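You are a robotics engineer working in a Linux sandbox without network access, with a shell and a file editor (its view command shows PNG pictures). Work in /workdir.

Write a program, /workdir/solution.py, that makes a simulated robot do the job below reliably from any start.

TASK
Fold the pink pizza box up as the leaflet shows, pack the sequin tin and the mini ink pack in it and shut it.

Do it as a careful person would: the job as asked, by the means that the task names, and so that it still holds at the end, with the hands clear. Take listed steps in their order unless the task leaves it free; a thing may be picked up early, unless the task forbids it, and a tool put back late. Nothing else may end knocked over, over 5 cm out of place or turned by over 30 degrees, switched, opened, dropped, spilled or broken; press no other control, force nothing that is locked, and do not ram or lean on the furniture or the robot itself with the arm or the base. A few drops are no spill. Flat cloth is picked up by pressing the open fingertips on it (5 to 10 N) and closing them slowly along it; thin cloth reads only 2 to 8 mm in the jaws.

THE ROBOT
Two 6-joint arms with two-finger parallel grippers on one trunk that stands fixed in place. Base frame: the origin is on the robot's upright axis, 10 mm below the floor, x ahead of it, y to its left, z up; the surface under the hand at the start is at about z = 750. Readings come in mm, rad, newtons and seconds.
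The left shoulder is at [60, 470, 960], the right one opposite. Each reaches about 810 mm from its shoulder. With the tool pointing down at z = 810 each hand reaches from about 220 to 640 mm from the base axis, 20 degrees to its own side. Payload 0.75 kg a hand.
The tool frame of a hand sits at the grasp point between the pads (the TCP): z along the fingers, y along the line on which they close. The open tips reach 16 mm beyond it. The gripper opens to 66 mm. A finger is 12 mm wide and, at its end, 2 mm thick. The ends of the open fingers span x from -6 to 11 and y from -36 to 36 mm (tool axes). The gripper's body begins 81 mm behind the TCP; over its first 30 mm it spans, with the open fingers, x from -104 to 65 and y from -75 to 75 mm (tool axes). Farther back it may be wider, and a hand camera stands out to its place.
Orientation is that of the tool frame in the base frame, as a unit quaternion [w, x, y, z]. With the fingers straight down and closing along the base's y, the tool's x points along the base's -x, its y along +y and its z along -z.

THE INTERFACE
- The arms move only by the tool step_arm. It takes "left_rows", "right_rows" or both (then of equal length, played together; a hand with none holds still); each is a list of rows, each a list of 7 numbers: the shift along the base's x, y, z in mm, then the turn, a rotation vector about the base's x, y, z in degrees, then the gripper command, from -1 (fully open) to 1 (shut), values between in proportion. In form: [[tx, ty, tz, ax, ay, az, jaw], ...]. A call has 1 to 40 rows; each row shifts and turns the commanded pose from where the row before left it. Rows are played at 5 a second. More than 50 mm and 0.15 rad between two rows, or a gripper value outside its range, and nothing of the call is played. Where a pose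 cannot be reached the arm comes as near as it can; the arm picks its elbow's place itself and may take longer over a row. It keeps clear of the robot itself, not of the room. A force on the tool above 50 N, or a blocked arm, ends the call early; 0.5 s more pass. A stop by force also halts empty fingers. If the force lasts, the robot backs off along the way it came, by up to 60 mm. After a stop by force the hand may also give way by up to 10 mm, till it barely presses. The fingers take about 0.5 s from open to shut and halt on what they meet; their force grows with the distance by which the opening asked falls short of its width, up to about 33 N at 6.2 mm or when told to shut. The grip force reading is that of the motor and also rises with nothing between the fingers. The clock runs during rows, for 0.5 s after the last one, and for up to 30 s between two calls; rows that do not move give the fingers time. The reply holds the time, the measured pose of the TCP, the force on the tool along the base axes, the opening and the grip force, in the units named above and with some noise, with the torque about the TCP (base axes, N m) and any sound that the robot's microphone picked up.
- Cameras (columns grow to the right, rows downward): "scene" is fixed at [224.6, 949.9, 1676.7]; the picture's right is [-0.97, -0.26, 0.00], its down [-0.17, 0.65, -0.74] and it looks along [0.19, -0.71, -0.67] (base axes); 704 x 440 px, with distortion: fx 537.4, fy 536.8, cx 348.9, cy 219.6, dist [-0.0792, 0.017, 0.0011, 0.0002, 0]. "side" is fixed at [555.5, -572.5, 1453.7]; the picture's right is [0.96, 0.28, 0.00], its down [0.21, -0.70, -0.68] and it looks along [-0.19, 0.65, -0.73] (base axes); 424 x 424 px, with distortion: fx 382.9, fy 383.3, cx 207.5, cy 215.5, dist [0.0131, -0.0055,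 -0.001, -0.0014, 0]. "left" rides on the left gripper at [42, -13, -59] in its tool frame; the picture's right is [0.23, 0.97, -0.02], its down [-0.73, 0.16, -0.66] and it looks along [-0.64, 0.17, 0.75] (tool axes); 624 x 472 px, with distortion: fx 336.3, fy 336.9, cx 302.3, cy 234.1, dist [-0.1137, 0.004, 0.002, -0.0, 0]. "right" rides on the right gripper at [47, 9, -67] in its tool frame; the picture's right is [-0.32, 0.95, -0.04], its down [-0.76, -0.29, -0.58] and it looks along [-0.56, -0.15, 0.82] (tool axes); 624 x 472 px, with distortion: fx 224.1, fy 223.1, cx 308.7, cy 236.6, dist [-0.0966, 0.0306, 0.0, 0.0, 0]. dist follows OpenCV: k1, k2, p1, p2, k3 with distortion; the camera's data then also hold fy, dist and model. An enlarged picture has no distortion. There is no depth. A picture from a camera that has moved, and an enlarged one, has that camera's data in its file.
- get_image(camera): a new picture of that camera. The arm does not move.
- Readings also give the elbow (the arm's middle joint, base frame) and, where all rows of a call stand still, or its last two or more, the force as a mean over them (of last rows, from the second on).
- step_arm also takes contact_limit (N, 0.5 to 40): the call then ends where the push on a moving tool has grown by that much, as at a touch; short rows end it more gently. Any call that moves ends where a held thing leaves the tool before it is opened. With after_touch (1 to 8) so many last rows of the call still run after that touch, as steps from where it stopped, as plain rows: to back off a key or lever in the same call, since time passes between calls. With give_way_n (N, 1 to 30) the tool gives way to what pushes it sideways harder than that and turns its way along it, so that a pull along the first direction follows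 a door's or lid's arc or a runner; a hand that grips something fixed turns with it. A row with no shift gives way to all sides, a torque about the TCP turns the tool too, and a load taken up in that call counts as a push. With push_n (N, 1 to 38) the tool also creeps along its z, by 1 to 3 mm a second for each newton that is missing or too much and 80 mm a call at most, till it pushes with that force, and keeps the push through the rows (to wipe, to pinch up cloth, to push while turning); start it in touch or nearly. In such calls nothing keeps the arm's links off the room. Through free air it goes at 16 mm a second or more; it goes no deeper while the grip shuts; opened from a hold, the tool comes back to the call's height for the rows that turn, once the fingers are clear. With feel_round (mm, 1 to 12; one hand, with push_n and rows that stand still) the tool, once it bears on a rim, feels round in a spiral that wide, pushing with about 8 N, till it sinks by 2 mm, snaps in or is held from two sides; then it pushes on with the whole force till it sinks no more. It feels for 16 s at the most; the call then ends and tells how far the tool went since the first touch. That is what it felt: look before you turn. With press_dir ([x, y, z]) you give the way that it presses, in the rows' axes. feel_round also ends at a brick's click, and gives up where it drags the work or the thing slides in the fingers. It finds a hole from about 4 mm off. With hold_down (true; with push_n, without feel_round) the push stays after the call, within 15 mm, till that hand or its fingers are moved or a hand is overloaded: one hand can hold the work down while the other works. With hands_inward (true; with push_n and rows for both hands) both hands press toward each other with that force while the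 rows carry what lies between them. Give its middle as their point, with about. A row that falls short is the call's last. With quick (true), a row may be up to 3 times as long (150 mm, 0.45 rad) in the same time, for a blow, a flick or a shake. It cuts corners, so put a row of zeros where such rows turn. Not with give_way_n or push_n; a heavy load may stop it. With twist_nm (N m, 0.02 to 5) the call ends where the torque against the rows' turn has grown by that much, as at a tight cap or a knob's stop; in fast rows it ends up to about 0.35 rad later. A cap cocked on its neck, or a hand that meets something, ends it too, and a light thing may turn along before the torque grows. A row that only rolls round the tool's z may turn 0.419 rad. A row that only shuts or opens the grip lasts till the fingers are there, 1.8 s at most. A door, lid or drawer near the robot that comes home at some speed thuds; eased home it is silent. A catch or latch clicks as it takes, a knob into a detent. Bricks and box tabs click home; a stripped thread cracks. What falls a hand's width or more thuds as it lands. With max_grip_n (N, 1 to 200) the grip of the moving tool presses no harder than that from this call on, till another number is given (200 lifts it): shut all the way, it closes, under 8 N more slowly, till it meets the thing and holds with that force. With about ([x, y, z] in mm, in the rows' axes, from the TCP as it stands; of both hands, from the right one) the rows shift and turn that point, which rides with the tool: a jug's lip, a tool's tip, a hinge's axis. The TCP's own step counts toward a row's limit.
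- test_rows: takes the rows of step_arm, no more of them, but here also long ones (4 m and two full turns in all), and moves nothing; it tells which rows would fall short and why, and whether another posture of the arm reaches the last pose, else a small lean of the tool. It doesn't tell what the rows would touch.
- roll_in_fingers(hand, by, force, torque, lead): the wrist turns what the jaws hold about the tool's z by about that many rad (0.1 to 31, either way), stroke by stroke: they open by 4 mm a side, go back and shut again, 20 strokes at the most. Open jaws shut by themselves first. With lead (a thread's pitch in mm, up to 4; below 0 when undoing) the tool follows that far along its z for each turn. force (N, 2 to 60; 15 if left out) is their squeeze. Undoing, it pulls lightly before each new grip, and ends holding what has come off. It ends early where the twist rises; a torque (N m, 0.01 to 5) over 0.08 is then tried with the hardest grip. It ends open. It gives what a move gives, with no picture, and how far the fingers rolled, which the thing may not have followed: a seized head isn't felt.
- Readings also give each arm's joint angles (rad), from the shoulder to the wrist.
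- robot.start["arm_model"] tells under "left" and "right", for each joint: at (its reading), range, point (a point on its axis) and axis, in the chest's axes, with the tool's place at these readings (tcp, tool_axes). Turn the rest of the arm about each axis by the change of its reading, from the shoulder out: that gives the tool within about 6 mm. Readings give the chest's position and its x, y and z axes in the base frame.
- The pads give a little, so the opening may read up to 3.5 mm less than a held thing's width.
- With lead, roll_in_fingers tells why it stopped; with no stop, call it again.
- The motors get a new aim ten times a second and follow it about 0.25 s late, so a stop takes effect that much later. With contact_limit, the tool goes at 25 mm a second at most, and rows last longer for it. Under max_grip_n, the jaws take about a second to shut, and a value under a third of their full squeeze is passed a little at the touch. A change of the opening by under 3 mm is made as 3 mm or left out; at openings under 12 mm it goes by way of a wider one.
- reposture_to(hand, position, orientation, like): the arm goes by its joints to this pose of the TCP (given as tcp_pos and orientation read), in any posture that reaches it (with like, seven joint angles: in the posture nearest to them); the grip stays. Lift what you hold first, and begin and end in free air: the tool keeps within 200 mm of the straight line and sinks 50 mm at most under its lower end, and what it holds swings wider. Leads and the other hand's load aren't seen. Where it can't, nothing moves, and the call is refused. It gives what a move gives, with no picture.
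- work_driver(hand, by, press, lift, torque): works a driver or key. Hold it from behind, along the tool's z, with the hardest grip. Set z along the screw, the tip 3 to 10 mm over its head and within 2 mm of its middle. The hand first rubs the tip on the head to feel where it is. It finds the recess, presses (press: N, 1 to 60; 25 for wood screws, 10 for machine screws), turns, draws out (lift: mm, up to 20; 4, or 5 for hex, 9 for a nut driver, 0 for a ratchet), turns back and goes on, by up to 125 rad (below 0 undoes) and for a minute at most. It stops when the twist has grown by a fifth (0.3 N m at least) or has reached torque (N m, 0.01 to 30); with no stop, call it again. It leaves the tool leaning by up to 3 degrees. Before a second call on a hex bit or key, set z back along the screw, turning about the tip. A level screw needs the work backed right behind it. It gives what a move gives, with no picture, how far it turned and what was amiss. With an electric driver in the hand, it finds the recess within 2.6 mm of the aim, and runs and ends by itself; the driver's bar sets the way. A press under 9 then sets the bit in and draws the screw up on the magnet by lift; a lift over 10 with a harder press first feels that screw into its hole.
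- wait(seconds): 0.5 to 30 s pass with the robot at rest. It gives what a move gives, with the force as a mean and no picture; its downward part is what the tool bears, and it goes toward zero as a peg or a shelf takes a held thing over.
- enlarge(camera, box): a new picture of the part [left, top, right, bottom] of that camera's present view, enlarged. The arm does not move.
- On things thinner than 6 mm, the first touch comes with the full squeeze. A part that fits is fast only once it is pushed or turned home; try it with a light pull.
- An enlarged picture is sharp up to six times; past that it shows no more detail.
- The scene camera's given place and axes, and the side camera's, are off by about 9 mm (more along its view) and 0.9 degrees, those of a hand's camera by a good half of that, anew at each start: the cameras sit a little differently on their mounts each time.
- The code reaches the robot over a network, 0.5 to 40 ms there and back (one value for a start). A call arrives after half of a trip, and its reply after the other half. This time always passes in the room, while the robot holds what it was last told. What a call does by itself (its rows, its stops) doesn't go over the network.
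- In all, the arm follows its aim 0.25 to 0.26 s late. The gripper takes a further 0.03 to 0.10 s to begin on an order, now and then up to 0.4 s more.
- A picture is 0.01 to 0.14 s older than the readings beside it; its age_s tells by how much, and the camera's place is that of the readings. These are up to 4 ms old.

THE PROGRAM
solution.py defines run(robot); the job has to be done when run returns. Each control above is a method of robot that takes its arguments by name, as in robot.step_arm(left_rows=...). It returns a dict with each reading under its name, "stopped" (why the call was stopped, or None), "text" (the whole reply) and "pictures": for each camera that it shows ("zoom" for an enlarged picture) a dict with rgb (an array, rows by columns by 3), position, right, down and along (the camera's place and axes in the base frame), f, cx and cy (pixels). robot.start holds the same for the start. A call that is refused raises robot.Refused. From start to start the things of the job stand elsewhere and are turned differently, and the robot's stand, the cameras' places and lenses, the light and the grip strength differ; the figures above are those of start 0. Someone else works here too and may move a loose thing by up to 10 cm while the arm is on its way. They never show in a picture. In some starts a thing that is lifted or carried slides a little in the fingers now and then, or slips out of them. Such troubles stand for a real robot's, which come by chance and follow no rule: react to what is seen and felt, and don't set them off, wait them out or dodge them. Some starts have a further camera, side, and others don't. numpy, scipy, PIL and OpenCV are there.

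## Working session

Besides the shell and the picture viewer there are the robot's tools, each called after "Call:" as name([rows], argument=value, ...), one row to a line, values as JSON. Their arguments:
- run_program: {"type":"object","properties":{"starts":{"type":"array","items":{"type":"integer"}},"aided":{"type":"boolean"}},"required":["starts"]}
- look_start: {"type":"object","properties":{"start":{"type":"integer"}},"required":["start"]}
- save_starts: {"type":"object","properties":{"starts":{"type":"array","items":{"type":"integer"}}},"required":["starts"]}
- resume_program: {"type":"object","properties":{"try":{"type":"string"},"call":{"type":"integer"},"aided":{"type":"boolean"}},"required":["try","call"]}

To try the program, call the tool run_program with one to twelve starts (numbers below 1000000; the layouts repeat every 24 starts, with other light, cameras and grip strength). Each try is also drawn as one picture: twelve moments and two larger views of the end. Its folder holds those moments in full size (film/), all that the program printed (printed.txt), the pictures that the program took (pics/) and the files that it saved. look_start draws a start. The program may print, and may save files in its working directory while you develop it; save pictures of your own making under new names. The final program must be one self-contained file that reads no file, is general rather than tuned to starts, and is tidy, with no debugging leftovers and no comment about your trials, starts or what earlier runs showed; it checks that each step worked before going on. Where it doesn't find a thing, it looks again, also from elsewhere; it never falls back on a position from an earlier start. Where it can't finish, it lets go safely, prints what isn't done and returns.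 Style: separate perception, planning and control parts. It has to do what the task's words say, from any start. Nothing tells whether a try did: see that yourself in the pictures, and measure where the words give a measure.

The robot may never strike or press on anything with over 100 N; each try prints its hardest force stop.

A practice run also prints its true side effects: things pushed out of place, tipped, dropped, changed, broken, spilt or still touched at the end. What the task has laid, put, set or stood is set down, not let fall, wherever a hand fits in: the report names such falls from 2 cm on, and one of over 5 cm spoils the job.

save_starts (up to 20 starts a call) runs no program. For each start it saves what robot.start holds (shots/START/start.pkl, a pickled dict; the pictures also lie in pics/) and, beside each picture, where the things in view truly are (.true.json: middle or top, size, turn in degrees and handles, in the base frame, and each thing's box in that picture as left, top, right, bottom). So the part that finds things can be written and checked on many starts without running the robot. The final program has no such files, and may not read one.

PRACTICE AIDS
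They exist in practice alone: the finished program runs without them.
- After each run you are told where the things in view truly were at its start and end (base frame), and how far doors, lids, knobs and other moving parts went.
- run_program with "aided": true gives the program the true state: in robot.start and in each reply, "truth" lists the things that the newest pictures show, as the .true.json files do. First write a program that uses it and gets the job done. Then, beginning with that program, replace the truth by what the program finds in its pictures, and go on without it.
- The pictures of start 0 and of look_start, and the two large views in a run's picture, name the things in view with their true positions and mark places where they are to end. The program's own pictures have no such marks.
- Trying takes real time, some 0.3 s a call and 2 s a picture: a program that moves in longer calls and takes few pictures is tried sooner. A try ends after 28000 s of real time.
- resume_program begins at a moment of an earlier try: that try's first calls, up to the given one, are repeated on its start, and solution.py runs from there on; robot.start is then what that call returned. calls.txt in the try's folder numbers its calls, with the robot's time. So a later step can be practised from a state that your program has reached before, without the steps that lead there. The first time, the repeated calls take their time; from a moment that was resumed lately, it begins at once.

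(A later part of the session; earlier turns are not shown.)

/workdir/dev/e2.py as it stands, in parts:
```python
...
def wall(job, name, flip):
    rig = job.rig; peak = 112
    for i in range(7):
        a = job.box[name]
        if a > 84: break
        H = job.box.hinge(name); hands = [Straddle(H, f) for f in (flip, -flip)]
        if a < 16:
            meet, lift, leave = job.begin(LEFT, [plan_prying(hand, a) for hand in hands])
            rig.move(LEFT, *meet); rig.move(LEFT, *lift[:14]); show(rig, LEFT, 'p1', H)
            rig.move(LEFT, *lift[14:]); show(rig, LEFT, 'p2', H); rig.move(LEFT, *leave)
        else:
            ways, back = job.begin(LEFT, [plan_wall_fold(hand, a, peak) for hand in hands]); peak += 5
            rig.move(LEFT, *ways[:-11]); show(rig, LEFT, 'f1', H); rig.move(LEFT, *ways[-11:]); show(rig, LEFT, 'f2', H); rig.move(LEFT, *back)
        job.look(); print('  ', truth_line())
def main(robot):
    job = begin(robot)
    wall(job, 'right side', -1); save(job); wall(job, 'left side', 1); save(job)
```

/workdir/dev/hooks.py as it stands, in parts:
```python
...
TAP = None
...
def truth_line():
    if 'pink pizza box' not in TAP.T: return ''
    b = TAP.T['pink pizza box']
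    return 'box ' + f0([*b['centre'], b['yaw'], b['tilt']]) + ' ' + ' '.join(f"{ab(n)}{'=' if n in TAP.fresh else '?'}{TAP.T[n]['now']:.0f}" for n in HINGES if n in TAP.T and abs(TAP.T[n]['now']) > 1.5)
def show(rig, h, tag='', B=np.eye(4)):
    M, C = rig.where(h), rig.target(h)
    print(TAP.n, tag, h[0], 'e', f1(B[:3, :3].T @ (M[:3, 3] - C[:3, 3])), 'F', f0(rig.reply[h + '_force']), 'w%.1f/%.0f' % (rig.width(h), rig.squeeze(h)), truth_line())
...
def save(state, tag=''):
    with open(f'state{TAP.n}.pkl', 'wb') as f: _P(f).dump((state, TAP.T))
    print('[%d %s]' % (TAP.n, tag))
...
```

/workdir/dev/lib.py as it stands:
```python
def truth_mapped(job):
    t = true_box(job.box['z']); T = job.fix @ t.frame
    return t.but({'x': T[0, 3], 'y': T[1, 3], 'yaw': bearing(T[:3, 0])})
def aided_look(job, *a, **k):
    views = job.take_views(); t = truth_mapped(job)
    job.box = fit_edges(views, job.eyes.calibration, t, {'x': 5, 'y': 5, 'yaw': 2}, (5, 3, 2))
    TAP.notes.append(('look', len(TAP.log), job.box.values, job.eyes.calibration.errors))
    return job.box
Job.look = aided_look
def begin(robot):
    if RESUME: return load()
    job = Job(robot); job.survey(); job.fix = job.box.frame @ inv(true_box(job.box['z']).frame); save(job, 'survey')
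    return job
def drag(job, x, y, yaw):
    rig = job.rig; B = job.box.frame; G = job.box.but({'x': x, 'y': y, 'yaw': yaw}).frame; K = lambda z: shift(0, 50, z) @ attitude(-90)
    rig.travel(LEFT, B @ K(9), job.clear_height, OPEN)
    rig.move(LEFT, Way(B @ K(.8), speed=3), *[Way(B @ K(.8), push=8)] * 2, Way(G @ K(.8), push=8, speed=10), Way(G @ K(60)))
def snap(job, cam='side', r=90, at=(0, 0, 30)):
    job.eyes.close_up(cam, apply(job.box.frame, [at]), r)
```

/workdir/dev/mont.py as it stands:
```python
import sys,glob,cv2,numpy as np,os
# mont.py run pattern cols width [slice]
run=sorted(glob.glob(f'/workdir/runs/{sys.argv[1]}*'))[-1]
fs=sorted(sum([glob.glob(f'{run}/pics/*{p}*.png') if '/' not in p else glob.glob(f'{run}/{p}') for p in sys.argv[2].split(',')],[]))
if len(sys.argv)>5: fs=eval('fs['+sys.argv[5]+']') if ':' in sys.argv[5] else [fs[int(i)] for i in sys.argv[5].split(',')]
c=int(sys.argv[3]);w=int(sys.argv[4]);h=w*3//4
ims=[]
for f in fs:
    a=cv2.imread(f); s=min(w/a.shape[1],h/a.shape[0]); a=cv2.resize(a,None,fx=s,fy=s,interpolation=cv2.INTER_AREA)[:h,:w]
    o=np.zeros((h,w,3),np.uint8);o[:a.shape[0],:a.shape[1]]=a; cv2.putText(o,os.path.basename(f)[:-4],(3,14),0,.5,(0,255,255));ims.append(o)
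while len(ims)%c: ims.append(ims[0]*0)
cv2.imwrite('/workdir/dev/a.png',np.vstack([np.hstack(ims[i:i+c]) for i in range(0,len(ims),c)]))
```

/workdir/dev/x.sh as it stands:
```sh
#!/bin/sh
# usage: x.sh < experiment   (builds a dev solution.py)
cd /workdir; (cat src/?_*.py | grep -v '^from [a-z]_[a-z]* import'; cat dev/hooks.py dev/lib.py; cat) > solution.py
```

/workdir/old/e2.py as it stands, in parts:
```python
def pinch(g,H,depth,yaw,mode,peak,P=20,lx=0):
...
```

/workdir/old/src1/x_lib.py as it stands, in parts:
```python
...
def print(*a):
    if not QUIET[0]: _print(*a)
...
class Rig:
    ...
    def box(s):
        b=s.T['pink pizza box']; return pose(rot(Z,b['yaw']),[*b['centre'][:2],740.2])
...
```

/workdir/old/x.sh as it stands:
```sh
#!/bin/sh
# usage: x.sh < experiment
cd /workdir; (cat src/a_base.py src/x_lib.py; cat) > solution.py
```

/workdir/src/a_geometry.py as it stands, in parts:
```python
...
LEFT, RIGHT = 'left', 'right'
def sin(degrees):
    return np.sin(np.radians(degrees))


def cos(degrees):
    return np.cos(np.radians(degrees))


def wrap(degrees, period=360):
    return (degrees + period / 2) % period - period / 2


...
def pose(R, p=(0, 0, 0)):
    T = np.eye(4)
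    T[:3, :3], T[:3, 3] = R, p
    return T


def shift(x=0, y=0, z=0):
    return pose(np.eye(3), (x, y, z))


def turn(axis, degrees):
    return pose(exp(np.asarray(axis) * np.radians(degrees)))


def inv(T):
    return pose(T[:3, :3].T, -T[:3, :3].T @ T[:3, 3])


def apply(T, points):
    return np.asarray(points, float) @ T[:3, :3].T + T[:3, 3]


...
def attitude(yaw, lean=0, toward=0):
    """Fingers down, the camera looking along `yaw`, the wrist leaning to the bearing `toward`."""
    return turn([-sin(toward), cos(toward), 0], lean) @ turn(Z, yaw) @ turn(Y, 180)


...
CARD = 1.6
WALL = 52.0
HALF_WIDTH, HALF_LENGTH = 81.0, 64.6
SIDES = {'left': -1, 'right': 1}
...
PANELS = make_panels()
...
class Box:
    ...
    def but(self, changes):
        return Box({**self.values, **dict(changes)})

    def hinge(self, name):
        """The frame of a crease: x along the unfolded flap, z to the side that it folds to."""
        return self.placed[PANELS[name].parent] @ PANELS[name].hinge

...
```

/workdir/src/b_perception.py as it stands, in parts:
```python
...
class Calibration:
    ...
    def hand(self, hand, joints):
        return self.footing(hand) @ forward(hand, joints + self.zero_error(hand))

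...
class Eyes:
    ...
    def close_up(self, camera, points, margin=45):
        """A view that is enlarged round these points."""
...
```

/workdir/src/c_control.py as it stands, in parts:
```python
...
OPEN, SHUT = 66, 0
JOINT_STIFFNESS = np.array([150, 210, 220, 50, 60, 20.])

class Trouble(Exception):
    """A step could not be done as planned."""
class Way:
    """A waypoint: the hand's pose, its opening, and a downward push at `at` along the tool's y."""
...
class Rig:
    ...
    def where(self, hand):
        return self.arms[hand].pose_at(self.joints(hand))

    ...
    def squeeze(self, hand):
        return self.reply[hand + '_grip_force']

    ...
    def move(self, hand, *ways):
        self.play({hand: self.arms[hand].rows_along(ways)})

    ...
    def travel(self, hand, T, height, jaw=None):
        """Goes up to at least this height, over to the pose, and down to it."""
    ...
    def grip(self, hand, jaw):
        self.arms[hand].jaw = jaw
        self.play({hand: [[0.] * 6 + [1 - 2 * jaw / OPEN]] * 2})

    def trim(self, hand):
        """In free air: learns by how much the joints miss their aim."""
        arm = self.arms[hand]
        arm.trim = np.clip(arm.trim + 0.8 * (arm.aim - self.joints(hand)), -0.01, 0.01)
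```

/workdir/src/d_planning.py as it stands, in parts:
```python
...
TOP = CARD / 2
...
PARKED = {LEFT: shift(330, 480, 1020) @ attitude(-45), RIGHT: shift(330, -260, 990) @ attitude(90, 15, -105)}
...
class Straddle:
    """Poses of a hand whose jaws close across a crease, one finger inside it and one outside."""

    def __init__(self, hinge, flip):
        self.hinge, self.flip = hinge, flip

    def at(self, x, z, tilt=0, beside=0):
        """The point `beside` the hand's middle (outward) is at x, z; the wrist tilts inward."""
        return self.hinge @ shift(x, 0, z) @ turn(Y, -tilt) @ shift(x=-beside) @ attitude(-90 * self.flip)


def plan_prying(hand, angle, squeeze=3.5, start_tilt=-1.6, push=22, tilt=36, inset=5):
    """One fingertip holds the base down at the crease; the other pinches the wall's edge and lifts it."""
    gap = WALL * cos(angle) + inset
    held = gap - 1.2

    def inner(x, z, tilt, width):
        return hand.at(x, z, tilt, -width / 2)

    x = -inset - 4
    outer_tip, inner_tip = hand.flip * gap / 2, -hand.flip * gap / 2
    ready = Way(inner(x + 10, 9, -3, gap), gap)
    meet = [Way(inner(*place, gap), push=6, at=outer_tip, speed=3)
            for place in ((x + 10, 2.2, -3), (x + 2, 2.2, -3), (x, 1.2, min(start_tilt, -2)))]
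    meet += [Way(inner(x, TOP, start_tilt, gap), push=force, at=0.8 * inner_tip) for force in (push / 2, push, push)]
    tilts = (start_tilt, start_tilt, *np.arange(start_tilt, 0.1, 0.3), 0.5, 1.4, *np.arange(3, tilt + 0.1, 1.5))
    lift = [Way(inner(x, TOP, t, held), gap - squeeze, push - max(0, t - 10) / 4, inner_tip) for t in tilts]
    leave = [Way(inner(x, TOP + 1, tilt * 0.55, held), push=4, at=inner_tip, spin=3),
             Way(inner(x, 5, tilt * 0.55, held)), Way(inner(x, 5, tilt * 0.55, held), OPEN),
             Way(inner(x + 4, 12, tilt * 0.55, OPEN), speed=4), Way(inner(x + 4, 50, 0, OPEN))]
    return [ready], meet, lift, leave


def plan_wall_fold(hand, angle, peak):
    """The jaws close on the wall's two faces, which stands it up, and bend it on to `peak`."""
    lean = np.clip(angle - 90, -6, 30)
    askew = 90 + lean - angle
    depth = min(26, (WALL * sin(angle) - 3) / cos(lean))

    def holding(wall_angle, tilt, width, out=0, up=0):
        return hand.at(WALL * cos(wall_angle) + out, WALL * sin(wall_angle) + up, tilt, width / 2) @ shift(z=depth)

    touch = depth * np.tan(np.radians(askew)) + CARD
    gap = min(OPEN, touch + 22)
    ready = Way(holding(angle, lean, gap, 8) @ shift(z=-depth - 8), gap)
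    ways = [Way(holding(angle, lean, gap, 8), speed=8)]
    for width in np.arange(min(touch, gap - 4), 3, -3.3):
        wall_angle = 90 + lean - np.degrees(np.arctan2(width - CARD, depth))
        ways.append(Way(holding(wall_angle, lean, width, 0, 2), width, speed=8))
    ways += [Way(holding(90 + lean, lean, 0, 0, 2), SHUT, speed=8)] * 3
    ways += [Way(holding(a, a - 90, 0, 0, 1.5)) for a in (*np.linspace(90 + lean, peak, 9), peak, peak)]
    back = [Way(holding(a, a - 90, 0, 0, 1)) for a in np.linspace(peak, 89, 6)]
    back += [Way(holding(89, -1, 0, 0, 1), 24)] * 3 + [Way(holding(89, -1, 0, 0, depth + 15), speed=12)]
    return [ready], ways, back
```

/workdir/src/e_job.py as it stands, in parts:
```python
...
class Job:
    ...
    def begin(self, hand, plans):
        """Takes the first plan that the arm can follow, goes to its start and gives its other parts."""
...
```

Call:
resume_program(try="032_start0", call=143, aided=true)

```text
start 0: the program ran to its end; ended at 546 s after 59 calls; force stops 0; side effects: none; picture: runs/033_start0/film.png
truly, at the start (base frame, mm): pink pizza box middle [417.0, 109.0, 750.0], turned -2.0 degrees; sequin tin middle [489.0, -254.0, 766.0], turned -36.0 degrees; pink pizza box inside top [417.0, 110.0, 751.0], turned -2.0 degrees; mini ink pack middle [420.0, -230.0, 766.0], turned -120.0 degrees; pink pizza box left side middle [310.0, 112.0, 750.0], turned to -0.0 degrees (shut 90.0, open 0.0); pink pizza box left back ear middle [314.0, 202.0, 750.0], turned to 0.0 degrees (shut 90.0, open 0.0); small project board middle [444.0, -245.0, 753.0], turned 44.0 degrees; pink pizza box inner wall middle [412.0, -38.0, 750.0], turned to 0.0 degrees (shut 90.0, open 0.0); pink pizza box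 back wall middle [420.0, 199.0, 750.0], turned to -0.0 degrees (shut 90.0, open 0.0); pink pizza box left front ear middle [308.0, 21.0, 750.0], turned to -0.0 degrees (shut 90.0, open 0.0); pink pizza box wall top middle [413.0, -10.0, 750.0], turned to -0.0 degrees (shut 90.0, open 0.0); pink pizza box left lid wing middle [326.0, 293.0, 750.0], turned to 0.0 degrees (shut 90.0, open 0.0); pink pizza box front wall middle [414.0, 18.0, 750.0], turned to -0.0 degrees (shut 90.0, open 0.0); pink pizza box lid middle [423.0, 286.0, 750.0], turned to 0.0 degrees (shut 90.0, open 0.0); pink pizza box right side middle [524.0, 105.0, 750.0], turned to -0.0 degrees (shut 90.0, open 0.0); pink pizza box right back ear middle [527.0, 195.0, 750.0], turned to 0.0 degrees (shut 90.0, open 0.0)
truly, at the end (base frame, mm): pink pizza box middle [358.0, 168.0, 751.0], turned -10.0 degrees; sequin tin middle [489.0, -254.0, 766.0], turned -36.0 degrees; pink pizza box inside top [358.0, 169.0, 752.0], turned -10.0 degrees; mini ink pack middle [420.0, -230.0, 766.0], turned -120.0 degrees; small project board middle [444.0, -245.0, 753.0], turned 44.0 degrees; pink pizza box lid middle [388.0, 343.0, 750.0], turned to 0.1 degrees (shut 90.0, open 0.0); pink pizza box lid flap middle [402.0, 425.0, 751.0], turned to 0.1 degrees (shut 90.0, open 0.0); pink pizza box left lid wing middle [293.0, 363.0, 751.0], turned to 0.6 degrees (shut 90.0, open 0.0); purple dotty washi roll middle [315.0, -468.0, 756.0], turned -100.0 degrees; pink pizza box right back ear middle [456.0, 243.0, 776.0], turned to -1.2 degrees (shut 90.0, open 0.0); pink pizza box back wall middle [374.0, 258.0, 751.0], turned to -0.1 degrees (shut 90.0, open 0.0); pink pizza box right lid wing middle [484.0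, 330.0, 751.0], turned to 0.1 degrees (shut 90.0, open 0.0); pink pizza box left back ear middle [268.0, 275.0, 751.0], turned to 0.0 degrees (shut 90.0, open 0.0); teal dotty washi roll middle [418.0, -487.0, 756.0], turned -139.0 degrees; pink pizza box right side middle [440.0, 154.0, 777.0], turned to 85.3 degrees (shut 90.0, open 0.0); pink pizza box left side middle [253.0, 186.0, 751.0], turned to 0.6 degrees (shut 90.0, open 0.0)
truly, parts that move: pink pizza box left side turns from 90 (shut) to 0 (open) degrees: -0 at the start, -0 to 0.7 on the way, 0.6 at the end; pink pizza box left back ear turns from 90 (shut) to 0 (open) degrees: 0 at the start, 0 to 0.3 on the way, 0 at the end; pink pizza box inner wall turns from 90 (shut) to 0 (open) degrees: 0 at the start, -0.1 to 0 on the way, -0 at the end; pink pizza box back wall turns from 90 (shut) to 0 (open) degrees: -0 at the start, -0.4 to -0 on the way, -0.1 at the end; pink pizza box left front ear turns from 90 (shut) to 0 (open) degrees: -0 at the start, -0 to 1.1 on the way, 1.1 at the end; pink pizza box wall top turns from 90 (shut) to 0 (open) degrees: -0 at the start, -0 to 0.1 on the way, 0.1 at the end; pink pizza box left lid wing turns from 90 (shut) to 0 (open) degrees: 0 at the start, 0 to 0.6 on the way, 0.6 at the end; pink pizza box front wall turns from 90 (shut) to 0 (open) degrees: -0 at the start, -0 to 0.9 on the way, 0.9 at the end
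147 f2 l e 1.5 -1.0 2.0 F 5 -6 -6 w0.9/32 box 358 161 751 -7 0 RS=120
148 rel l e 2.4 1.0 1.2 F -2 1 -6 w23.8/0 box 354 163 751 -8 0 RS=68
   box 354 163 751 -8 0 RS=68
159 f2 l e 2.0 -2.6 1.5 F 7 -8 -6 w0.9/32 box 357 161 751 -9 0 RS=120
160 rel l e 0.9 0.6 -0.1 F -1 1 -6 w23.8/0 box 353 164 751 -9 0 RS=68
   box 353 164 751 -9 0 RS=68
170 f2 l e 1.9 -0.3 2.4 F 3 -3 3 w0.9/33 box 357 162 752 -9 1 RS=134
171 rel l e 0.8 2.3 0.6 F -3 1 -6 w23.8/0 box 354 165 751 -10 0 RS=74
   box 354 165 751 -10 0 RS=74
182 f2 l e 1.1 -0.7 0.7 F 2 -2 4 w0.9/33 box 356 163 752 -9 1 RS=134
183 rel l e 1.8 1.1 -0.1 F -2 1 -6 w23.8/0 box 356 166 751 -10 0 RS=80
   box 356 166 751 -10 0 RS=80
194 f2 l e 0.3 0.2 0.7 F 2 -4 4 w0.9/34 box 359 166 751 -10 0 RS=144 RFE=-8 RBE=-9
195 rel l e 0.5 1.0 0.0 F -2 2 -8 w23.8/0 box 358 168 751 -10 0 RS=85
   box 358 168 751 -10 0 RS=85
```

```bash
cd /workdir
python3 - <<'EOF'
p=open('src/d_planning.py').read()
p=p[:p.index('def plan_wall_fold')]+'''def plan_wall_fold(hand, angle, peak):
    """The jaws close on the wall's two faces, which stands it up, and bend it on to `peak`."""
    lean = np.clip(angle - 90, -6, 30)
    depth = min(24, (hand.length * sin(angle) - 3) / cos(lean))

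    def holding(wall_angle, tilt, width, out=0, up=0):
        edge = hand.length * np.array([cos(wall_angle), sin(wall_angle)]) + (out, up)
        return hand.at(*edge, tilt, width / 2) @ shift(z=depth)

    touch = depth * np.tan(np.radians(90 + lean - angle)) + CARD
    gap = min(OPEN, touch + 22)
    ready = Way(holding(angle, lean, gap, 8) @ shift(z=-depth - 8), gap)
    ways = [Way(holding(angle, lean, gap, 8), speed=8)]
    for width in np.arange(min(touch, gap - 4), 7, -3.3):
        wall_angle = 90 + lean - np.degrees(np.arctan2(width - CARD, depth))
        ways.append(Way(holding(wall_angle, lean, width, 0, 2), width, speed=8))
    ways += [Way(holding(90 + lean, lean, 0, 0, 2), SHUT, speed=8)] * 3
    ways += [Way(holding(a, a - 90, 0, 0, 1)) for a in np.linspace(90 + lean, peak, 12)]
    rest = 0.6 * peak
    back = [Way(holding(a, a - 90, 0, 0, 1)) for a in np.linspace(peak, rest, 11)]
    back += [Way(back[-1].T, 24)] * 3 + [Way(back[-1].T @ shift(z=-depth - 15), speed=12)]
    return [ready], ways, back


def on_edge(box, name, point, depth, skew=0, flip=1):
    """The hand on the two faces of a panel, `depth` past a point (flat x, y) of its edge.

    Without skew the fingers point at the panel's crease; skew turns them in the panel's plane.
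    """
    flat = shift(*point) @ pose(PANELS[name].hinge[:3, :3]) @ turn(Z, skew)
    return box.placed[name] @ flat @ turn(Y, 90) @ attitude(90 * flip) @ shift(z=depth)


def plan_taking(T, depth, gap=26):
    return [Way(T @ shift(z=-depth - 12), gap)], [Way(T, speed=10)] + [Way(T, SHUT)] * 4


def plan_leaving(T, depth, gap=26):
    return [Way(T, gap)] * 3 + [Way(T @ shift(z=-depth - 15), speed=12)]


def plan_carry(box, goal, side, skew, flip, lift=5):
    """Takes the box by a side wall to its goal."""
    name, point = side + ' side', (SIDES[side] * (HALF_WIDTH + WALL), 25)
    spin = wrap(goal['yaw'] - box['yaw'])
    start, end = (apply(b.frame, 50 * Y) for b in (box, goal))
    held = inv(box.frame @ shift(y=50)) @ on_edge(box, name, point, 26, skew, flip)
    path = [shift(*start + t * (end - start)) @ turn(Z, box['yaw'] + t * spin) @ held for t in np.linspace(0, 1, 8)]
    carry = [Way(shift(z=lift) @ T, speed=12, spin=4) for T in path]
    return (*plan_taking(path[0], 26), carry, [Way(path[-1], speed=6)] + plan_leaving(path[-1], 26))


def plan_pressing(box, x, y, turned, gap, push):
    """Two fingertips hold the flat card down."""
    T = box.frame @ shift(x, y, TOP + 6 * abs(turned[2, 0])) @ turned
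    return [Way(shift(z=9) @ T, gap)], [Way(T, speed=3)] + [Way(T, push=push)] * 2


def plan_ear(box, name, peak, flip):
    """Takes an ear by its faces from above and turns it about its crease."""
    side, end, _ = name.split()
    s, e = SIDES[side], 1 if end == 'back' else -1
    upright = box.but({side + ' side': max(box[side + ' side'], 84)})

    def holding(angle):
        return on_edge(upright.but({name: angle}), name, (s * 131.7, e * 92), 24, -90 * s * e, flip)

    fold = [Way(holding(a), spin=8) for a in np.linspace(box[name], peak, 19)]
    back = [Way(holding(a), spin=8) for a in np.linspace(peak, 0.6 * peak, 8)]
    return (*plan_taking(fold[0].T, 24), fold, back + plan_leaving(back[-1].T, 24))
'''
p=p.replace('''    def __init__(self, hinge, flip):
        self.hinge, self.flip = hinge, flip
''','''    def __init__(self, box, name, flip, along=0):
        outline = apply(PANELS[name].unhinge, PANELS[name].corners)
        self.length, self.flip = outline[:, 0].max(), flip
        self.hinge = box.hinge(name) @ shift(y=outline[outline[:, 0] > self.length - 1, 1].mean() + along)
''').replace("gap = WALL * cos(angle) + inset","gap = hand.length * cos(angle) + inset")
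open('src/d_planning.py','w').write(p)
j=open('src/e_job.py').read()
j+='''
    def withdraw(self, hand):
        self.rig.travel(hand, PARKED[hand], self.clear_height, OPEN)

    def stand_up(self, name, wanted, peak=134):
        """Folds a flap up from the table until it stays at the wanted angle."""
        rig = self.rig
        for attempt in range(14):
            angle = self.box[name]
            if angle > wanted:
                return
            hands = [Straddle(self.box, name, flip) for flip in (1, -1)]
            hands.sort(key=lambda hand: hand.at(0, 0)[1, 0], reverse=True)
            if angle < 17:
                meet, fold, leave = self.begin(LEFT, [plan_prying(hand, angle) for hand in hands])
                rig.move(LEFT, *meet)
            else:
                fold, leave = self.begin(LEFT, [plan_wall_fold(hand, angle, peak) for hand in hands])
                peak, wanted = min(peak + 4, 142), wanted - 2
            rig.move(LEFT, *fold)
            rig.wait(3 if angle < 17 else 15)
            show(rig, LEFT, 'peak', self.box.hinge(name))
            rig.move(LEFT, *leave)
            self.look()
        raise Trouble(f'the {name} does not stay up')

    def carry(self, goal, side='right'):
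        plans = [plan_carry(self.box, self.box.but(goal), side, skew, flip) for skew in (0, 20, -20) for flip in (1, -1)]
        self.rig.move(LEFT, *sum(self.begin(LEFT, plans), []))
        self.look()

    def fold_ear(self, name, peak=130):
        rig = self.rig
        plans = sorted((plan_ear(self.box, name, peak, flip) for flip in (1, -1)), key=lambda plan: plan[0][0].T[1, 0])
        take, fold, back = self.begin(LEFT, plans)
        rig.move(LEFT, *take, *fold)
        rig.wait(10)
        show(rig, LEFT, 'ear')
        rig.move(LEFT, *back)
'''
open('src/e_job.py','w').write(j)
c=open('src/c_control.py').read()
c=c.replace("    def trim(","    def wait(self, seconds):\n        self.reply = self.robot.wait(seconds=seconds)\n\n    def trim(")
open('src/c_control.py','w').write(c)
l=open('dev/lib.py').read()
l=l.replace("    return job.box\n","    print('   ', truth_line())\n    return job.box\n")
open('dev/lib.py','w').write(l)
l=open('dev/hooks.py').read()
l=l.replace("""{'=' if n in TAP.fresh else '?'}""","")
open('dev/hooks.py','w').write(l)
EOF
cat > dev/e3.py <<'EOF'
RESUME=('032',143)
def main(robot):
    job = begin(robot); rig = job.rig
    job.stand_up('right side', 78)
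    job.carry({'x': 405, 'y': 185, 'yaw': 0}); save(job)
    job.stand_up('left side', 78); save(job)
    press, = job.begin(RIGHT, [plan_pressing(job.box, 20, -155, attitude(-90, 45, -90), OPEN, 12)]); rig.move(RIGHT, *press); show(rig, RIGHT, 'hold')
    for n in ('right front ear', 'left front ear', 'right back ear', 'left back ear'):
        job.fold_ear(n); job.look(); save(job)
EOF
dev/x.sh < dev/e3.py
```

```text
(no output)
```

Call:
resume_program(try="032_start0", call=143, aided=true)

```text
start 0: the program crashed; ended at 679 s after 188 calls; force stops 0; side effects: none; picture: runs/034_start0/film.png
truly, at the start (base frame, mm): pink pizza box middle [417.0, 109.0, 750.0], turned -2.0 degrees; sequin tin middle [489.0, -254.0, 766.0], turned -36.0 degrees; pink pizza box inside top [417.0, 110.0, 751.0], turned -2.0 degrees; mini ink pack middle [420.0, -230.0, 766.0], turned -120.0 degrees; pink pizza box left side middle [310.0, 112.0, 750.0], turned to -0.0 degrees (shut 90.0, open 0.0); pink pizza box left back ear middle [314.0, 202.0, 750.0], turned to 0.0 degrees (shut 90.0, open 0.0); small project board middle [444.0, -245.0, 753.0], turned 44.0 degrees; pink pizza box inner wall middle [412.0, -38.0, 750.0], turned to 0.0 degrees (shut 90.0, open 0.0); pink pizza box back wall middle [420.0, 199.0, 750.0], turned to -0.0 degrees (shut 90.0, open 0.0); pink pizza box left front ear middle [308.0, 21.0, 750.0], turned to -0.0 degrees (shut 90.0, open 0.0); pink pizza box wall top middle [413.0, -10.0, 750.0], turned to -0.0 degrees (shut 90.0, open 0.0); pink pizza box left lid wing middle [326.0, 293.0, 750.0], turned to 0.0 degrees (shut 90.0, open 0.0); pink pizza box front wall middle [414.0, 18.0, 750.0], turned to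 -0.0 degrees (shut 90.0, open 0.0); pink pizza box lid middle [423.0, 286.0, 750.0], turned to 0.0 degrees (shut 90.0, open 0.0); pink pizza box right side middle [524.0, 105.0, 750.0], turned to -0.0 degrees (shut 90.0, open 0.0); pink pizza box right back ear middle [527.0, 195.0, 750.0], turned to 0.0 degrees (shut 90.0, open 0.0)
truly, at the end (base frame, mm): pink pizza box middle [511.0, 186.0, 750.0], turned 11.0 degrees; sequin tin middle [489.0, -254.0, 766.0], turned -36.0 degrees; pink pizza box inside top [511.0, 188.0, 751.0], turned 11.0 degrees; mini ink pack middle [420.0, -230.0, 766.0], turned -120.0 degrees; small project board middle [444.0, -245.0, 753.0], turned 44.0 degrees; pink pizza box lid flap middle [462.0, 442.0, 751.0], turned to 0.0 degrees (shut 90.0, open 0.0); pink pizza box lid middle [477.0, 361.0, 751.0], turned to -0.0 degrees (shut 90.0, open 0.0); purple dotty washi roll middle [315.0, -468.0, 756.0], turned -100.0 degrees; pink pizza box left lid wing middle [381.0, 346.0, 751.0], turned to 0.4 degrees (shut 90.0, open 0.0); pink pizza box right back ear middle [579.0, 291.0, 776.0], turned to -0.0 degrees (shut 90.0, open 0.0); pink pizza box right lid wing middle [572.0, 383.0, 751.0], turned to 0.1 degrees (shut 90.0, open 0.0); pink pizza box back wall middle [494.0, 276.0, 751.0], turned to 0.0 degrees (shut 90.0, open 0.0); teal dotty washi roll middle [418.0, -487.0, 756.0], turned -139.0 degrees; pink pizza box left back ear middle [389.0, 255.0, 751.0], turned to 0.3 degrees (shut 90.0, open 0.0); pink pizza box right side middle [596.0, 203.0, 776.0], turned to 77.8 degrees (shut 90.0, open 0.0); orange dotty washi roll middle [395.0, -563.0, 756.0], turned 127.0 degrees
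truly, parts that move: pink pizza box left side turns from 90 (shut) to 0 (open) degrees: -0 at the start, -0 to 0.6 on the way, 0 at the end; pink pizza box left back ear turns from 90 (shut) to 0 (open) degrees: 0 at the start, 0 to 0.3 on the way, 0.3 at the end; pink pizza box inner wall turns from 90 (shut) to 0 (open) degrees: 0 at the start, 0 to 0.1 on the way, 0 at the end; pink pizza box back wall turns from 90 (shut) to 0 (open) degrees: -0 at the start, -0.2 to 0.1 on the way, 0 at the end; pink pizza box left front ear turns from 90 (shut) to 0 (open) degrees: -0 at the start, -0 to 0.8 on the way, 0.5 at the end; pink pizza box wall top turns from 90 (shut) to 0 (open) degrees: -0 at the start, -0 to -0 on the way, -0 at the end; pink pizza box left lid wing turns from 90 (shut) to 0 (open) degrees: 0 at the start, 0 to 0.5 on the way, 0.4 at the end; pink pizza box front wall turns from 90 (shut) to 0 (open) degrees: -0 at the start, -0 to 0.8 on the way, -0 at the end
147 peak l e 1.7 -0.3 2.5 F 3 -2 4 w0.9/33 box 358 161 751 -7 0 RS134
    box 359 164 751 -8 0 RS79
    box 402 190 751 1 0 RS78
[163 ]
168 peak l e 2.6 0.2 0.2 F -15 10 18 w51.2/0 box 405 189 750 1 0 RS78
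    box 407 189 751 1 0 RS78
180 peak l e 3.5 1.1 0.1 F -11 7 19 w51.5/0 box 409 189 750 1 0 RS78
    box 413 189 751 2 0 RS78
192 peak l e 3.4 0.1 0.0 F -17 9 21 w50.8/0 box 416 189 750 2 0 RS78
    box 423 189 751 3 0 RS78
204 peak l e 4.1 -0.4 0.1 F -16 9 19 w50.8/0 box 426 188 750 3 0 RS78
    box 430 188 751 3 0 RS78
216 peak l e 3.5 -0.9 -0.0 F -13 8 19 w51.3/0 box 433 187 750 3 0 RS78
    box 438 187 751 4 0 RS78
228 peak l e 3.0 -1.1 0.1 F -18 10 19 w51.3/0 box 441 187 750 4 0 RS78
    box 447 187 751 5 0 RS78
240 peak l e 2.5 -0.2 0.4 F -17 9 20 w51.3/0 box 450 187 750 5 0 RS78
    box 456 188 751 6 0 RS78
252 peak l e 4.4 -0.9 -0.2 F -18 10 20 w51.0/0 box 459 187 750 6 0 RS78
    box 465 187 751 7 0 RS78
264 peak l e 3.7 -0.9 -0.7 F -18 10 20 w50.8/0 box 469 187 750 7 0 RS78
    box 474 186 751 8 0 RS78
276 peak l e 4.8 -0.7 -0.1 F -16 8 19 w51.3/0 box 477 186 750 8 0 RS78
    box 480 187 751 8 0 RS78
288 peak l e 4.0 -0.3 0.0 F -19 9 20 w51.2/0 box 482 186 750 8 0 RS78
    box 487 186 751 9 0 RS78
300 peak l e 4.6 -0.1 0.0 F -20 10 20 w51.2/0 box 490 186 750 9 0 RS78
    box 497 186 751 10 0 RS78
312 peak l e 4.8 0.4 -0.3 F -20 10 19 w51.3/0 box 500 186 750 10 0 RS78
    box 504 186 751 10 0 RS78
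324 peak l e 4.0 -0.1 0.1 F -20 9 21 w51.2/0 box 507 186 750 10 0 RS78
    box 511 186 750 11 0 RS78
Traceback (most recent call last):
  File "solution.py", line 995, in run
    try: main(TAP)
         ~~~~^^^^^
  File "solution.py", line 1022, in main
    job.stand_up('left side', 78); save(job)
    ~~~~~~~~~~~~^^^^^^^^^^^^^^^^^
  File "solution.py", line 930, in stand_up
    raise Trouble(f'the {name} does not stay up')
<run_path>.Trouble: the left side does not stay up
```

```bash
cd /workdir && cat >> dev/lib.py <<'EOF'
def tips(rig, hand, tag=''):
    M = inv(hand.hinge) @ rig.where(LEFT); w = rig.width(LEFT); A, B = (apply(M, s * hand.flip * w / 2 * Y) for s in (-1, 1))
    return '%s A %.1f %.1f B %.1f %.1f t%.1f w%.1f/%.0f' % (tag, A[0], A[2], B[0], B[2], np.degrees(np.arctan2(B[2] - A[2], B[0] - A[0])), w, rig.squeeze(LEFT))
def tipzoom(job, hand, side=1, r=12):
    job.eyes.close_up(LEFT, apply(job.rig.where(LEFT), [side * hand.flip * job.rig.width(LEFT) / 2 * Y]), r)
EOF
cat > dev/e4.py <<'EOF'
RESUME=('034',163)
def main(robot):
    job = begin(robot); rig = job.rig; name = 'left side'
    for flip in (1, -1):
        hand = Straddle(job.box, name, flip)
        meet, fold, leave = job.begin(LEFT, [plan_prying(hand, 0, tilt=12)])
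        print(tips(rig, hand, 'ready'))
        for i, part in enumerate((meet[:1], meet[1:3], meet[3:], fold[:2], fold[2:10], fold[10:])):
            rig.move(LEFT, *part); tipzoom(job, hand); print(tips(rig, hand, i), truth_line())
        rig.move(LEFT, *leave); job.look()
EOF
dev/x.sh < dev/e4.py; sed -n '164,165p' runs/034_start0/calls.txt
```

```text
164 309.6 s step_arm
165 311.3 s step_arm
```

Call:
resume_program(try="034_start0", call=163, aided=true)

```text
start 0: the program ran to its end; ended at 356 s after 42 calls; force stops 0; side effects: none; picture: runs/035_start0/film.png
truly, at the start (base frame, mm): pink pizza box middle [417.0, 109.0, 750.0], turned -2.0 degrees; sequin tin middle [489.0, -254.0, 766.0], turned -36.0 degrees; pink pizza box inside top [417.0, 110.0, 751.0], turned -2.0 degrees; mini ink pack middle [420.0, -230.0, 766.0], turned -120.0 degrees; pink pizza box left side middle [310.0, 112.0, 750.0], turned to -0.0 degrees (shut 90.0, open 0.0); pink pizza box left back ear middle [314.0, 202.0, 750.0], turned to 0.0 degrees (shut 90.0, open 0.0); small project board middle [444.0, -245.0, 753.0], turned 44.0 degrees; pink pizza box inner wall middle [412.0, -38.0, 750.0], turned to 0.0 degrees (shut 90.0, open 0.0); pink pizza box back wall middle [420.0, 199.0, 750.0], turned to -0.0 degrees (shut 90.0, open 0.0); pink pizza box left front ear middle [308.0, 21.0, 750.0], turned to -0.0 degrees (shut 90.0, open 0.0); pink pizza box wall top middle [413.0, -10.0, 750.0], turned to -0.0 degrees (shut 90.0, open 0.0); pink pizza box left lid wing middle [326.0, 293.0, 750.0], turned to 0.0 degrees (shut 90.0, open 0.0); pink pizza box front wall middle [414.0, 18.0, 750.0], turned to -0.0 degrees (shut 90.0, open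 0.0); pink pizza box lid middle [423.0, 286.0, 750.0], turned to 0.0 degrees (shut 90.0, open 0.0); pink pizza box right side middle [524.0, 105.0, 750.0], turned to -0.0 degrees (shut 90.0, open 0.0); pink pizza box right back ear middle [527.0, 195.0, 750.0], turned to 0.0 degrees (shut 90.0, open 0.0)
truly, at the end (base frame, mm): pink pizza box middle [412.0, 190.0, 751.0], turned 3.0 degrees; sequin tin middle [489.0, -254.0, 766.0], turned -36.0 degrees; pink pizza box inside top [412.0, 192.0, 752.0], turned 3.0 degrees; mini ink pack middle [420.0, -230.0, 766.0], turned -120.0 degrees; small project board middle [444.0, -245.0, 753.0], turned 44.0 degrees; pink pizza box lid middle [404.0, 368.0, 750.0], turned to 0.0 degrees (shut 90.0, open 0.0); pink pizza box lid flap middle [400.0, 451.0, 751.0], turned to 0.0 degrees (shut 90.0, open 0.0); purple dotty washi roll middle [315.0, -468.0, 756.0], turned -100.0 degrees; pink pizza box left lid wing middle [307.0, 367.0, 751.0], turned to 0.5 degrees (shut 90.0, open 0.0); pink pizza box right back ear middle [494.0, 284.0, 776.0], turned to -0.0 degrees (shut 90.0, open 0.0); pink pizza box right lid wing middle [501.0, 376.0, 751.0], turned to 0.1 degrees (shut 90.0, open 0.0); pink pizza box back wall middle [408.0, 281.0, 751.0], turned to -0.0 degrees (shut 90.0, open 0.0); teal dotty washi roll middle [418.0, -487.0, 756.0], turned -139.0 degrees; pink pizza box left back ear middle [301.0, 275.0, 751.0], turned to 0.3 degrees (shut 90.0, open 0.0); pink pizza box right side middle [499.0, 194.0, 776.0], turned to 78.1 degrees (shut 90.0, open 0.0); pink pizza box left side middle [305.0, 185.0, 751.0], turned to 0.4 degrees (shut 90.0, open 0.0)
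truly, parts that move: pink pizza box left side turns from 90 (shut) to 0 (open) degrees: -0 at the start, -0 to 0.6 on the way, 0.4 at the end; pink pizza box left back ear turns from 90 (shut) to 0 (open) degrees: 0 at the start, 0 to 0.3 on the way, 0.3 at the end; pink pizza box inner wall turns from 90 (shut) to 0 (open) degrees: 0 at the start, 0 to 0.1 on the way, 0.1 at the end; pink pizza box back wall turns from 90 (shut) to 0 (open) degrees: -0 at the start, -0.2 to -0 on the way, -0 at the end; pink pizza box left front ear turns from 90 (shut) to 0 (open) degrees: -0 at the start, -0 to 0.8 on the way, 0.7 at the end; pink pizza box wall top turns from 90 (shut) to 0 (open) degrees: -0 at the start, -0 to -0 on the way, 0 at the end; pink pizza box left lid wing turns from 90 (shut) to 0 (open) degrees: 0 at the start, 0 to 0.5 on the way, 0.5 at the end; pink pizza box front wall turns from 90 (shut) to 0 (open) degrees: -0 at the start, -0 to 0.8 on the way, 0.2 at the end
ready A -1.4 10.7 B 55.3 7.2 t-3.5 w56.8/0
0 A 1.3 2.5 B 58.2 -0.4 t-2.9 w57.0/0 box 402 190 751 1 0 RS78
1 A -5.3 1.2 B 50.6 -0.3 t-1.6 w55.9/0 box 406 190 750 2 0 RS78
2 A -5.4 1.3 B 51.3 0.2 t-1.1 w56.8/0 box 406 190 750 2 0 RS78
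3 A -5.5 1.7 B 48.2 0.6 t-1.2 w53.7/1 box 406 190 750 2 0 RS78
4 A -5.5 1.5 B 48.1 3.0 t1.6 w53.6/0 box 406 190 750 2 0 RS78
5 A -4.9 1.3 B 46.8 12.5 t12.3 w52.9/0 box 406 190 750 2 0 RS78
    box 408 190 751 2 0 RS78
ready A 0.8 9.5 B 57.7 6.5 t-2.9 w57.0/0
0 A 2.0 2.5 B 59.0 -0.4 t-2.9 w57.1/1 box 408 190 751 2 0 RS78
1 A -4.1 1.0 B 52.2 -0.5 t-1.5 w56.3/0 box 411 190 750 3 0 RS78
2 A -4.8 1.4 B 51.9 0.4 t-1.0 w56.8/0 box 411 190 750 3 0 RS78
3 A -4.3 1.5 B 49.7 0.4 t-1.1 w54.1/1 box 411 190 751 3 0 RS78
4 A -4.9 1.8 B 48.7 3.6 t1.9 w53.6/0 box 411 190 750 3 0 RS78
5 A -4.2 1.4 B 47.2 12.7 t12.4 w52.7/0 box 411 190 750 3 0 RS78
    box 412 190 751 3 0 RS78
```

```bash
cd /workdir && ls runs/035_start0/pics/*.png | wc -l; python3 dev/mont.py 035 zoom 6 300 -17:
```

```text
19
```

View /workdir/dev/a.png

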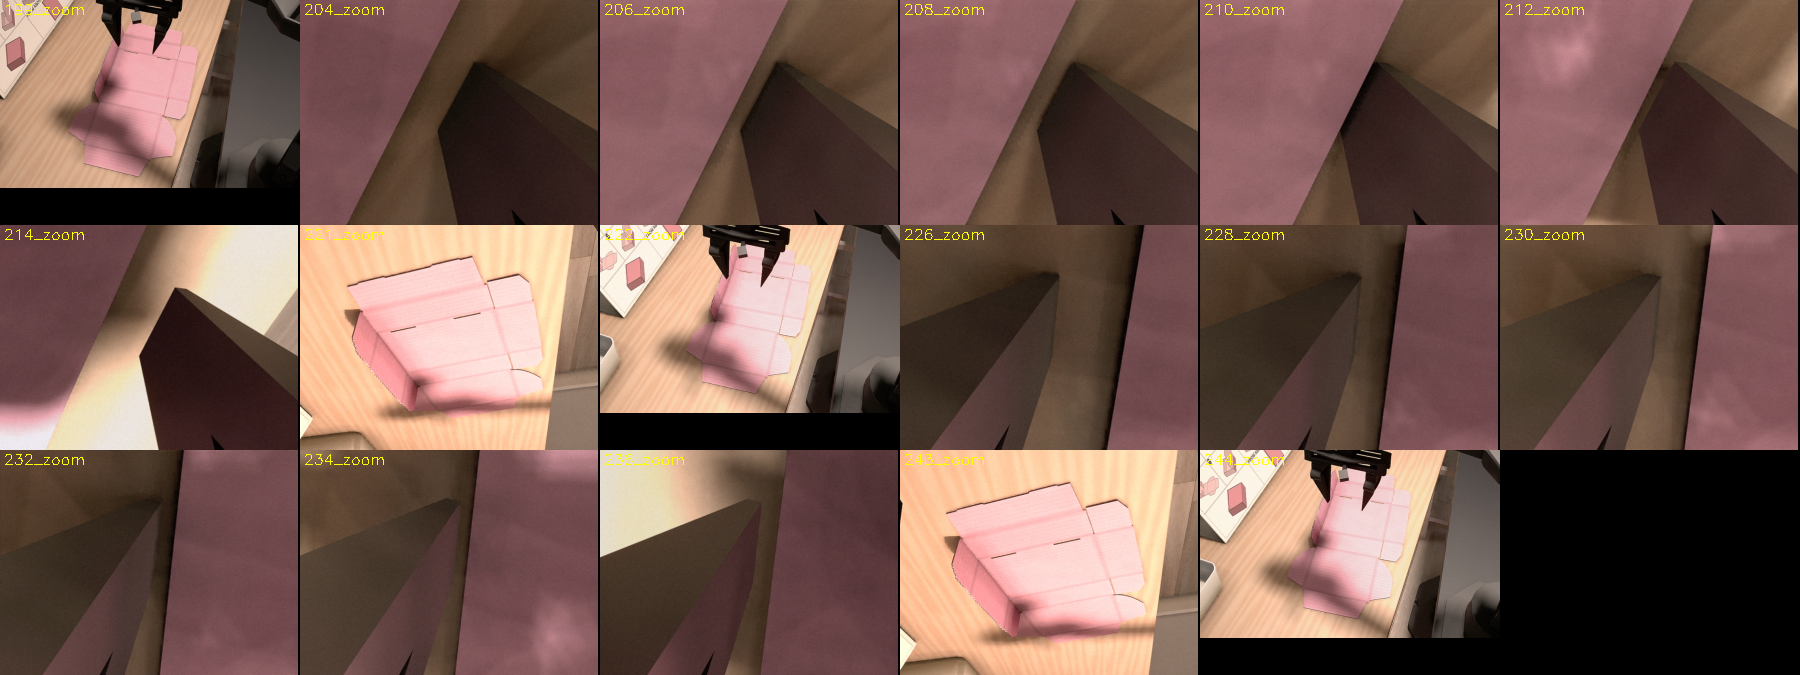

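```bash
cd /workdir && python3 - <<'EOF'
p=open('src/d_planning.py').read()
a=p.index('def plan_prying'); b=p.index('def plan_wall_fold')
p=p[:a]+'''def plan_prying(hand, angle, start_tilt=-2.0, push=22, inset=5):
    """One fingertip holds the card down at the crease; the other pinches the flap's edge and lifts it."""
    edge = hand.length * cos(angle)
    gap, x, tilt = edge + inset, -inset - 4, 26 if angle < 4 else 38
    held, outer_tip = gap - 1.2, hand.flip * gap / 2

    def outer(x, z, tilt):
        return hand.at(x, z, tilt, gap / 2)

    def inner(x, z, tilt, width):
        return hand.at(x, z, tilt, -width / 2)

    ready = Way(outer(edge + 6, 6, -7), gap)
    meet = [Way(outer(edge + out, -TOP, t), push=6, at=outer_tip, speed=3, spin=1.5)
            for out, t in ((6, -7), (-2.5, -7), (-4, start_tilt))]
    meet += [Way(inner(x, TOP, start_tilt, gap), push=force, at=-0.8 * outer_tip) for force in (push / 2, push, push)]
    tilts = (*np.arange(start_tilt, 0.1, 0.3), 0.5, 1.4, *np.arange(3, tilt + 0.1, 1.5))
    lift = [Way(inner(x, TOP, t, held), push=push - max(0, t - 15) / 4, at=-outer_tip) for t in tilts]
    leave = [Way(inner(x, TOP + 1, tilt * 0.4, held), push=4, at=-outer_tip, spin=3),
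             Way(inner(x, 5, tilt * 0.4, held)), Way(inner(x, 5, tilt * 0.4, held), OPEN),
             Way(inner(x + 2, 12, tilt * 0.4, OPEN), speed=4), Way(inner(x + 2, 50, 0, OPEN))]
    return [ready], meet, lift, leave


'''+p[b:]
open('src/d_planning.py','w').write(p)
c=open('src/c_control.py').read()
c=c.replace("    def wait(",'''    def pinch(self, hand, force):
        """Narrows the jaws till they squeeze with about this force. They cannot move by less than 3 mm."""
        arm = self.arms[hand]
        self.grip(hand, arm.jaw - 3.5)
        for _ in range(4):
            jaw = arm.jaw - (force - self.squeeze(hand)) / GRIP_STIFFNESS
            if abs(jaw - arm.jaw) < 0.7:
                break
            self.grip(hand, max(jaw, arm.jaw) + 3.2)
            self.grip(hand, jaw)

    def wait(''').replace("JOINT_STIFFNESS =","GRIP_STIFFNESS = 2.8\nJOINT_STIFFNESS =")
open('src/c_control.py','w').write(c)
j=open('src/e_job.py').read()
j=j.replace("                rig.move(LEFT, *meet)\n","                rig.move(LEFT, *meet)\n                rig.pinch(LEFT, 8.5)\n                print('pinch', rig.arms[LEFT].jaw, rig.width(LEFT), rig.squeeze(LEFT))\n")
open('src/e_job.py','w').write(j)
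EOF
cat > dev/e3.py <<'EOF'
RESUME=('034',163)
def main(robot):
    job = begin(robot); rig = job.rig
    job.stand_up('left side', 76); save(job)
    job.carry({'x': 395, 'y': 185, 'yaw': 0}); save(job)
    press, = job.begin(RIGHT, [plan_pressing(job.box, 20, -155, attitude(-90, 45, -90), OPEN, 12)]); rig.move(RIGHT, *press); show(rig, RIGHT, 'hold')
    for n in ('right front ear', 'left front ear', 'right back ear', 'left back ear'):
        job.fold_ear(n); job.look(); save(job)
EOF
dev/x.sh < dev/e3.py
```

```text
(no output)
```

Call:
resume_program(try="034_start0", call=163, aided=true)

```text
start 0: the program crashed; ended at 365 s after 30 calls; force stops 0; side effects: swap box left side is still touched; picture: runs/036_start0/film.png
truly, at the start (base frame, mm): pink pizza box middle [417.0, 109.0, 750.0], turned -2.0 degrees; sequin tin middle [489.0, -254.0, 766.0], turned -36.0 degrees; pink pizza box inside top [417.0, 110.0, 751.0], turned -2.0 degrees; mini ink pack middle [420.0, -230.0, 766.0], turned -120.0 degrees; pink pizza box left side middle [310.0, 112.0, 750.0], turned to -0.0 degrees (shut 90.0, open 0.0); pink pizza box left back ear middle [314.0, 202.0, 750.0], turned to 0.0 degrees (shut 90.0, open 0.0); small project board middle [444.0, -245.0, 753.0], turned 44.0 degrees; pink pizza box inner wall middle [412.0, -38.0, 750.0], turned to 0.0 degrees (shut 90.0, open 0.0); pink pizza box back wall middle [420.0, 199.0, 750.0], turned to -0.0 degrees (shut 90.0, open 0.0); pink pizza box left front ear middle [308.0, 21.0, 750.0], turned to -0.0 degrees (shut 90.0, open 0.0); pink pizza box wall top middle [413.0, -10.0, 750.0], turned to -0.0 degrees (shut 90.0, open 0.0); pink pizza box left lid wing middle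 [326.0, 293.0, 750.0], turned to 0.0 degrees (shut 90.0, open 0.0); pink pizza box front wall middle [414.0, 18.0, 750.0], turned to -0.0 degrees (shut 90.0, open 0.0); pink pizza box lid middle [423.0, 286.0, 750.0], turned to 0.0 degrees (shut 90.0, open 0.0); pink pizza box right side middle [524.0, 105.0, 750.0], turned to -0.0 degrees (shut 90.0, open 0.0); pink pizza box right back ear middle [527.0, 195.0, 750.0], turned to 0.0 degrees (shut 90.0, open 0.0)
truly, at the end (base frame, mm): pink pizza box middle [413.0, 190.0, 750.0], turned 2.0 degrees; sequin tin middle [489.0, -254.0, 766.0], turned -36.0 degrees; pink pizza box inside top [413.0, 191.0, 751.0], turned 2.0 degrees; mini ink pack middle [420.0, -230.0, 766.0], turned -120.0 degrees; pink pizza box left side middle [309.0, 186.0, 762.0], turned to 25.3 degrees (shut 90.0, open 0.0); pink pizza box left back ear middle [306.0, 276.0, 762.0], turned to 0.3 degrees (shut 90.0, open 0.0); pink pizza box left front ear middle [312.0, 95.0, 762.0], turned to 0.7 degrees (shut 90.0, open 0.0); pink pizza box back wall middle [410.0, 281.0, 751.0], turned to 0.0 degrees (shut 90.0, open 0.0); pink pizza box front wall middle [416.0, 100.0, 751.0], turned to 0.1 degrees (shut 90.0, open 0.0); pink pizza box wall top middle [417.0, 71.0, 751.0], turned to 0.0 degrees (shut 90.0, open 0.0); pink pizza box inner wall middle [418.0, 43.0, 751.0], turned to 0.0 degrees (shut 90.0, open 0.0); pink pizza box left lid wing middle [309.0, 368.0, 751.0], turned to 0.5 degrees (shut 90.0, open 0.0); pink pizza box right side middle [499.0, 193.0, 776.0], turned to 78.1 degrees (shut 90.0, open 0.0); pink pizza box lid middle [406.0, 368.0, 751.0], turned to -0.0 degrees (shut 90.0, open 0.0); pink pizza box right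 back ear middle [496.0, 283.0, 776.0], turned to -0.0 degrees (shut 90.0, open 0.0); pink pizza box right front ear middle [503.0, 102.0, 776.0], turned to -0.2 degrees (shut 90.0, open 0.0)
truly, parts that move: pink pizza box left side turns from 90 (shut) to 0 (open) degrees: -0 at the start, -0 to 45.6 on the way, 25.3 at the end; pink pizza box left back ear turns from 90 (shut) to 0 (open) degrees: 0 at the start, 0 to 0.3 on the way, 0.3 at the end; pink pizza box inner wall turns from 90 (shut) to 0 (open) degrees: 0 at the start, 0 to 0.1 on the way, 0 at the end; pink pizza box back wall turns from 90 (shut) to 0 (open) degrees: -0 at the start, -0.2 to 0.4 on the way, 0 at the end; pink pizza box left front ear turns from 90 (shut) to 0 (open) degrees: -0 at the start, -0 to 0.8 on the way, 0.7 at the end; pink pizza box wall top turns from 90 (shut) to 0 (open) degrees: -0 at the start, -0 to -0 on the way, 0 at the end; pink pizza box left lid wing turns from 90 (shut) to 0 (open) degrees: 0 at the start, 0 to 0.5 on the way, 0.5 at the end; pink pizza box front wall turns from 90 (shut) to 0 (open) degrees: -0 at the start, -0 to 0.5 on the way, 0.1 at the end
pinch 49.3185773784352 52.2 9.3
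173 peak l e 4.6 -0.4 0.2 F -16 9 24 w51.3/6 box 403 190 750 1 0 LS29 RS78
    box 407 190 751 1 0 LS11 RS78
pinch 46.849105101566735 49.6 9.5
192 peak l e 3.1 -0.5 -0.3 F -11 7 18 w49.0/10 box 411 190 750 2 0 LS46 RS78
Traceback (most recent call last):
  File "solution.py", line 1011, in run
    try: main(TAP)
         ~~~~^^^^^
  File "solution.py", line 1041, in main
    job.stand_up('left side', 76); save(job)
    ~~~~~~~~~~~~^^^^^^^^^^^^^^^^^
  File "solution.py", line 944, in stand_up
    rig.move(LEFT, *leave)
    ~~~~~~~~^^^^^^^^^^^^^^
  File "solution.py", line 680, in move
    self.play({hand: self.arms[hand].rows_along(ways)})
    ~~~~~~~~~^^^^^^^^^^^^^^^^^^^^^^^^^^^^^^^^^^^^^^^^^^
  File "solution.py", line 677, in play
    raise Trouble(fault)
<run_path>.Trouble: stopped in row 8 (left hand): the held thing left the tool; the commanded pose is now the measured one
```

```bash
cd /workdir && python3 - <<'EOF'
p=open('src/d_planning.py').read()
p=p.replace("""             Way(inner(x, 5, tilt * 0.4, held)), Way(inner(x, 5, tilt * 0.4, held), OPEN),
             Way(inner(x + 2, 12, tilt * 0.4, OPEN), speed=4), Way(inner(x + 2, 50, 0, OPEN))]""","""             Way(inner(x, TOP + 1, tilt * 0.4, held), gap + 6), Way(inner(x, 3, tilt * 0.4, held)),
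             Way(inner(x + 4, 12, tilt * 0.4, held), speed=4), Way(inner(x + 4, 50, 0, held))]""")
open('src/d_planning.py','w').write(p)
EOF
dev/x.sh < dev/e3.py
```

```text
(no output)
```

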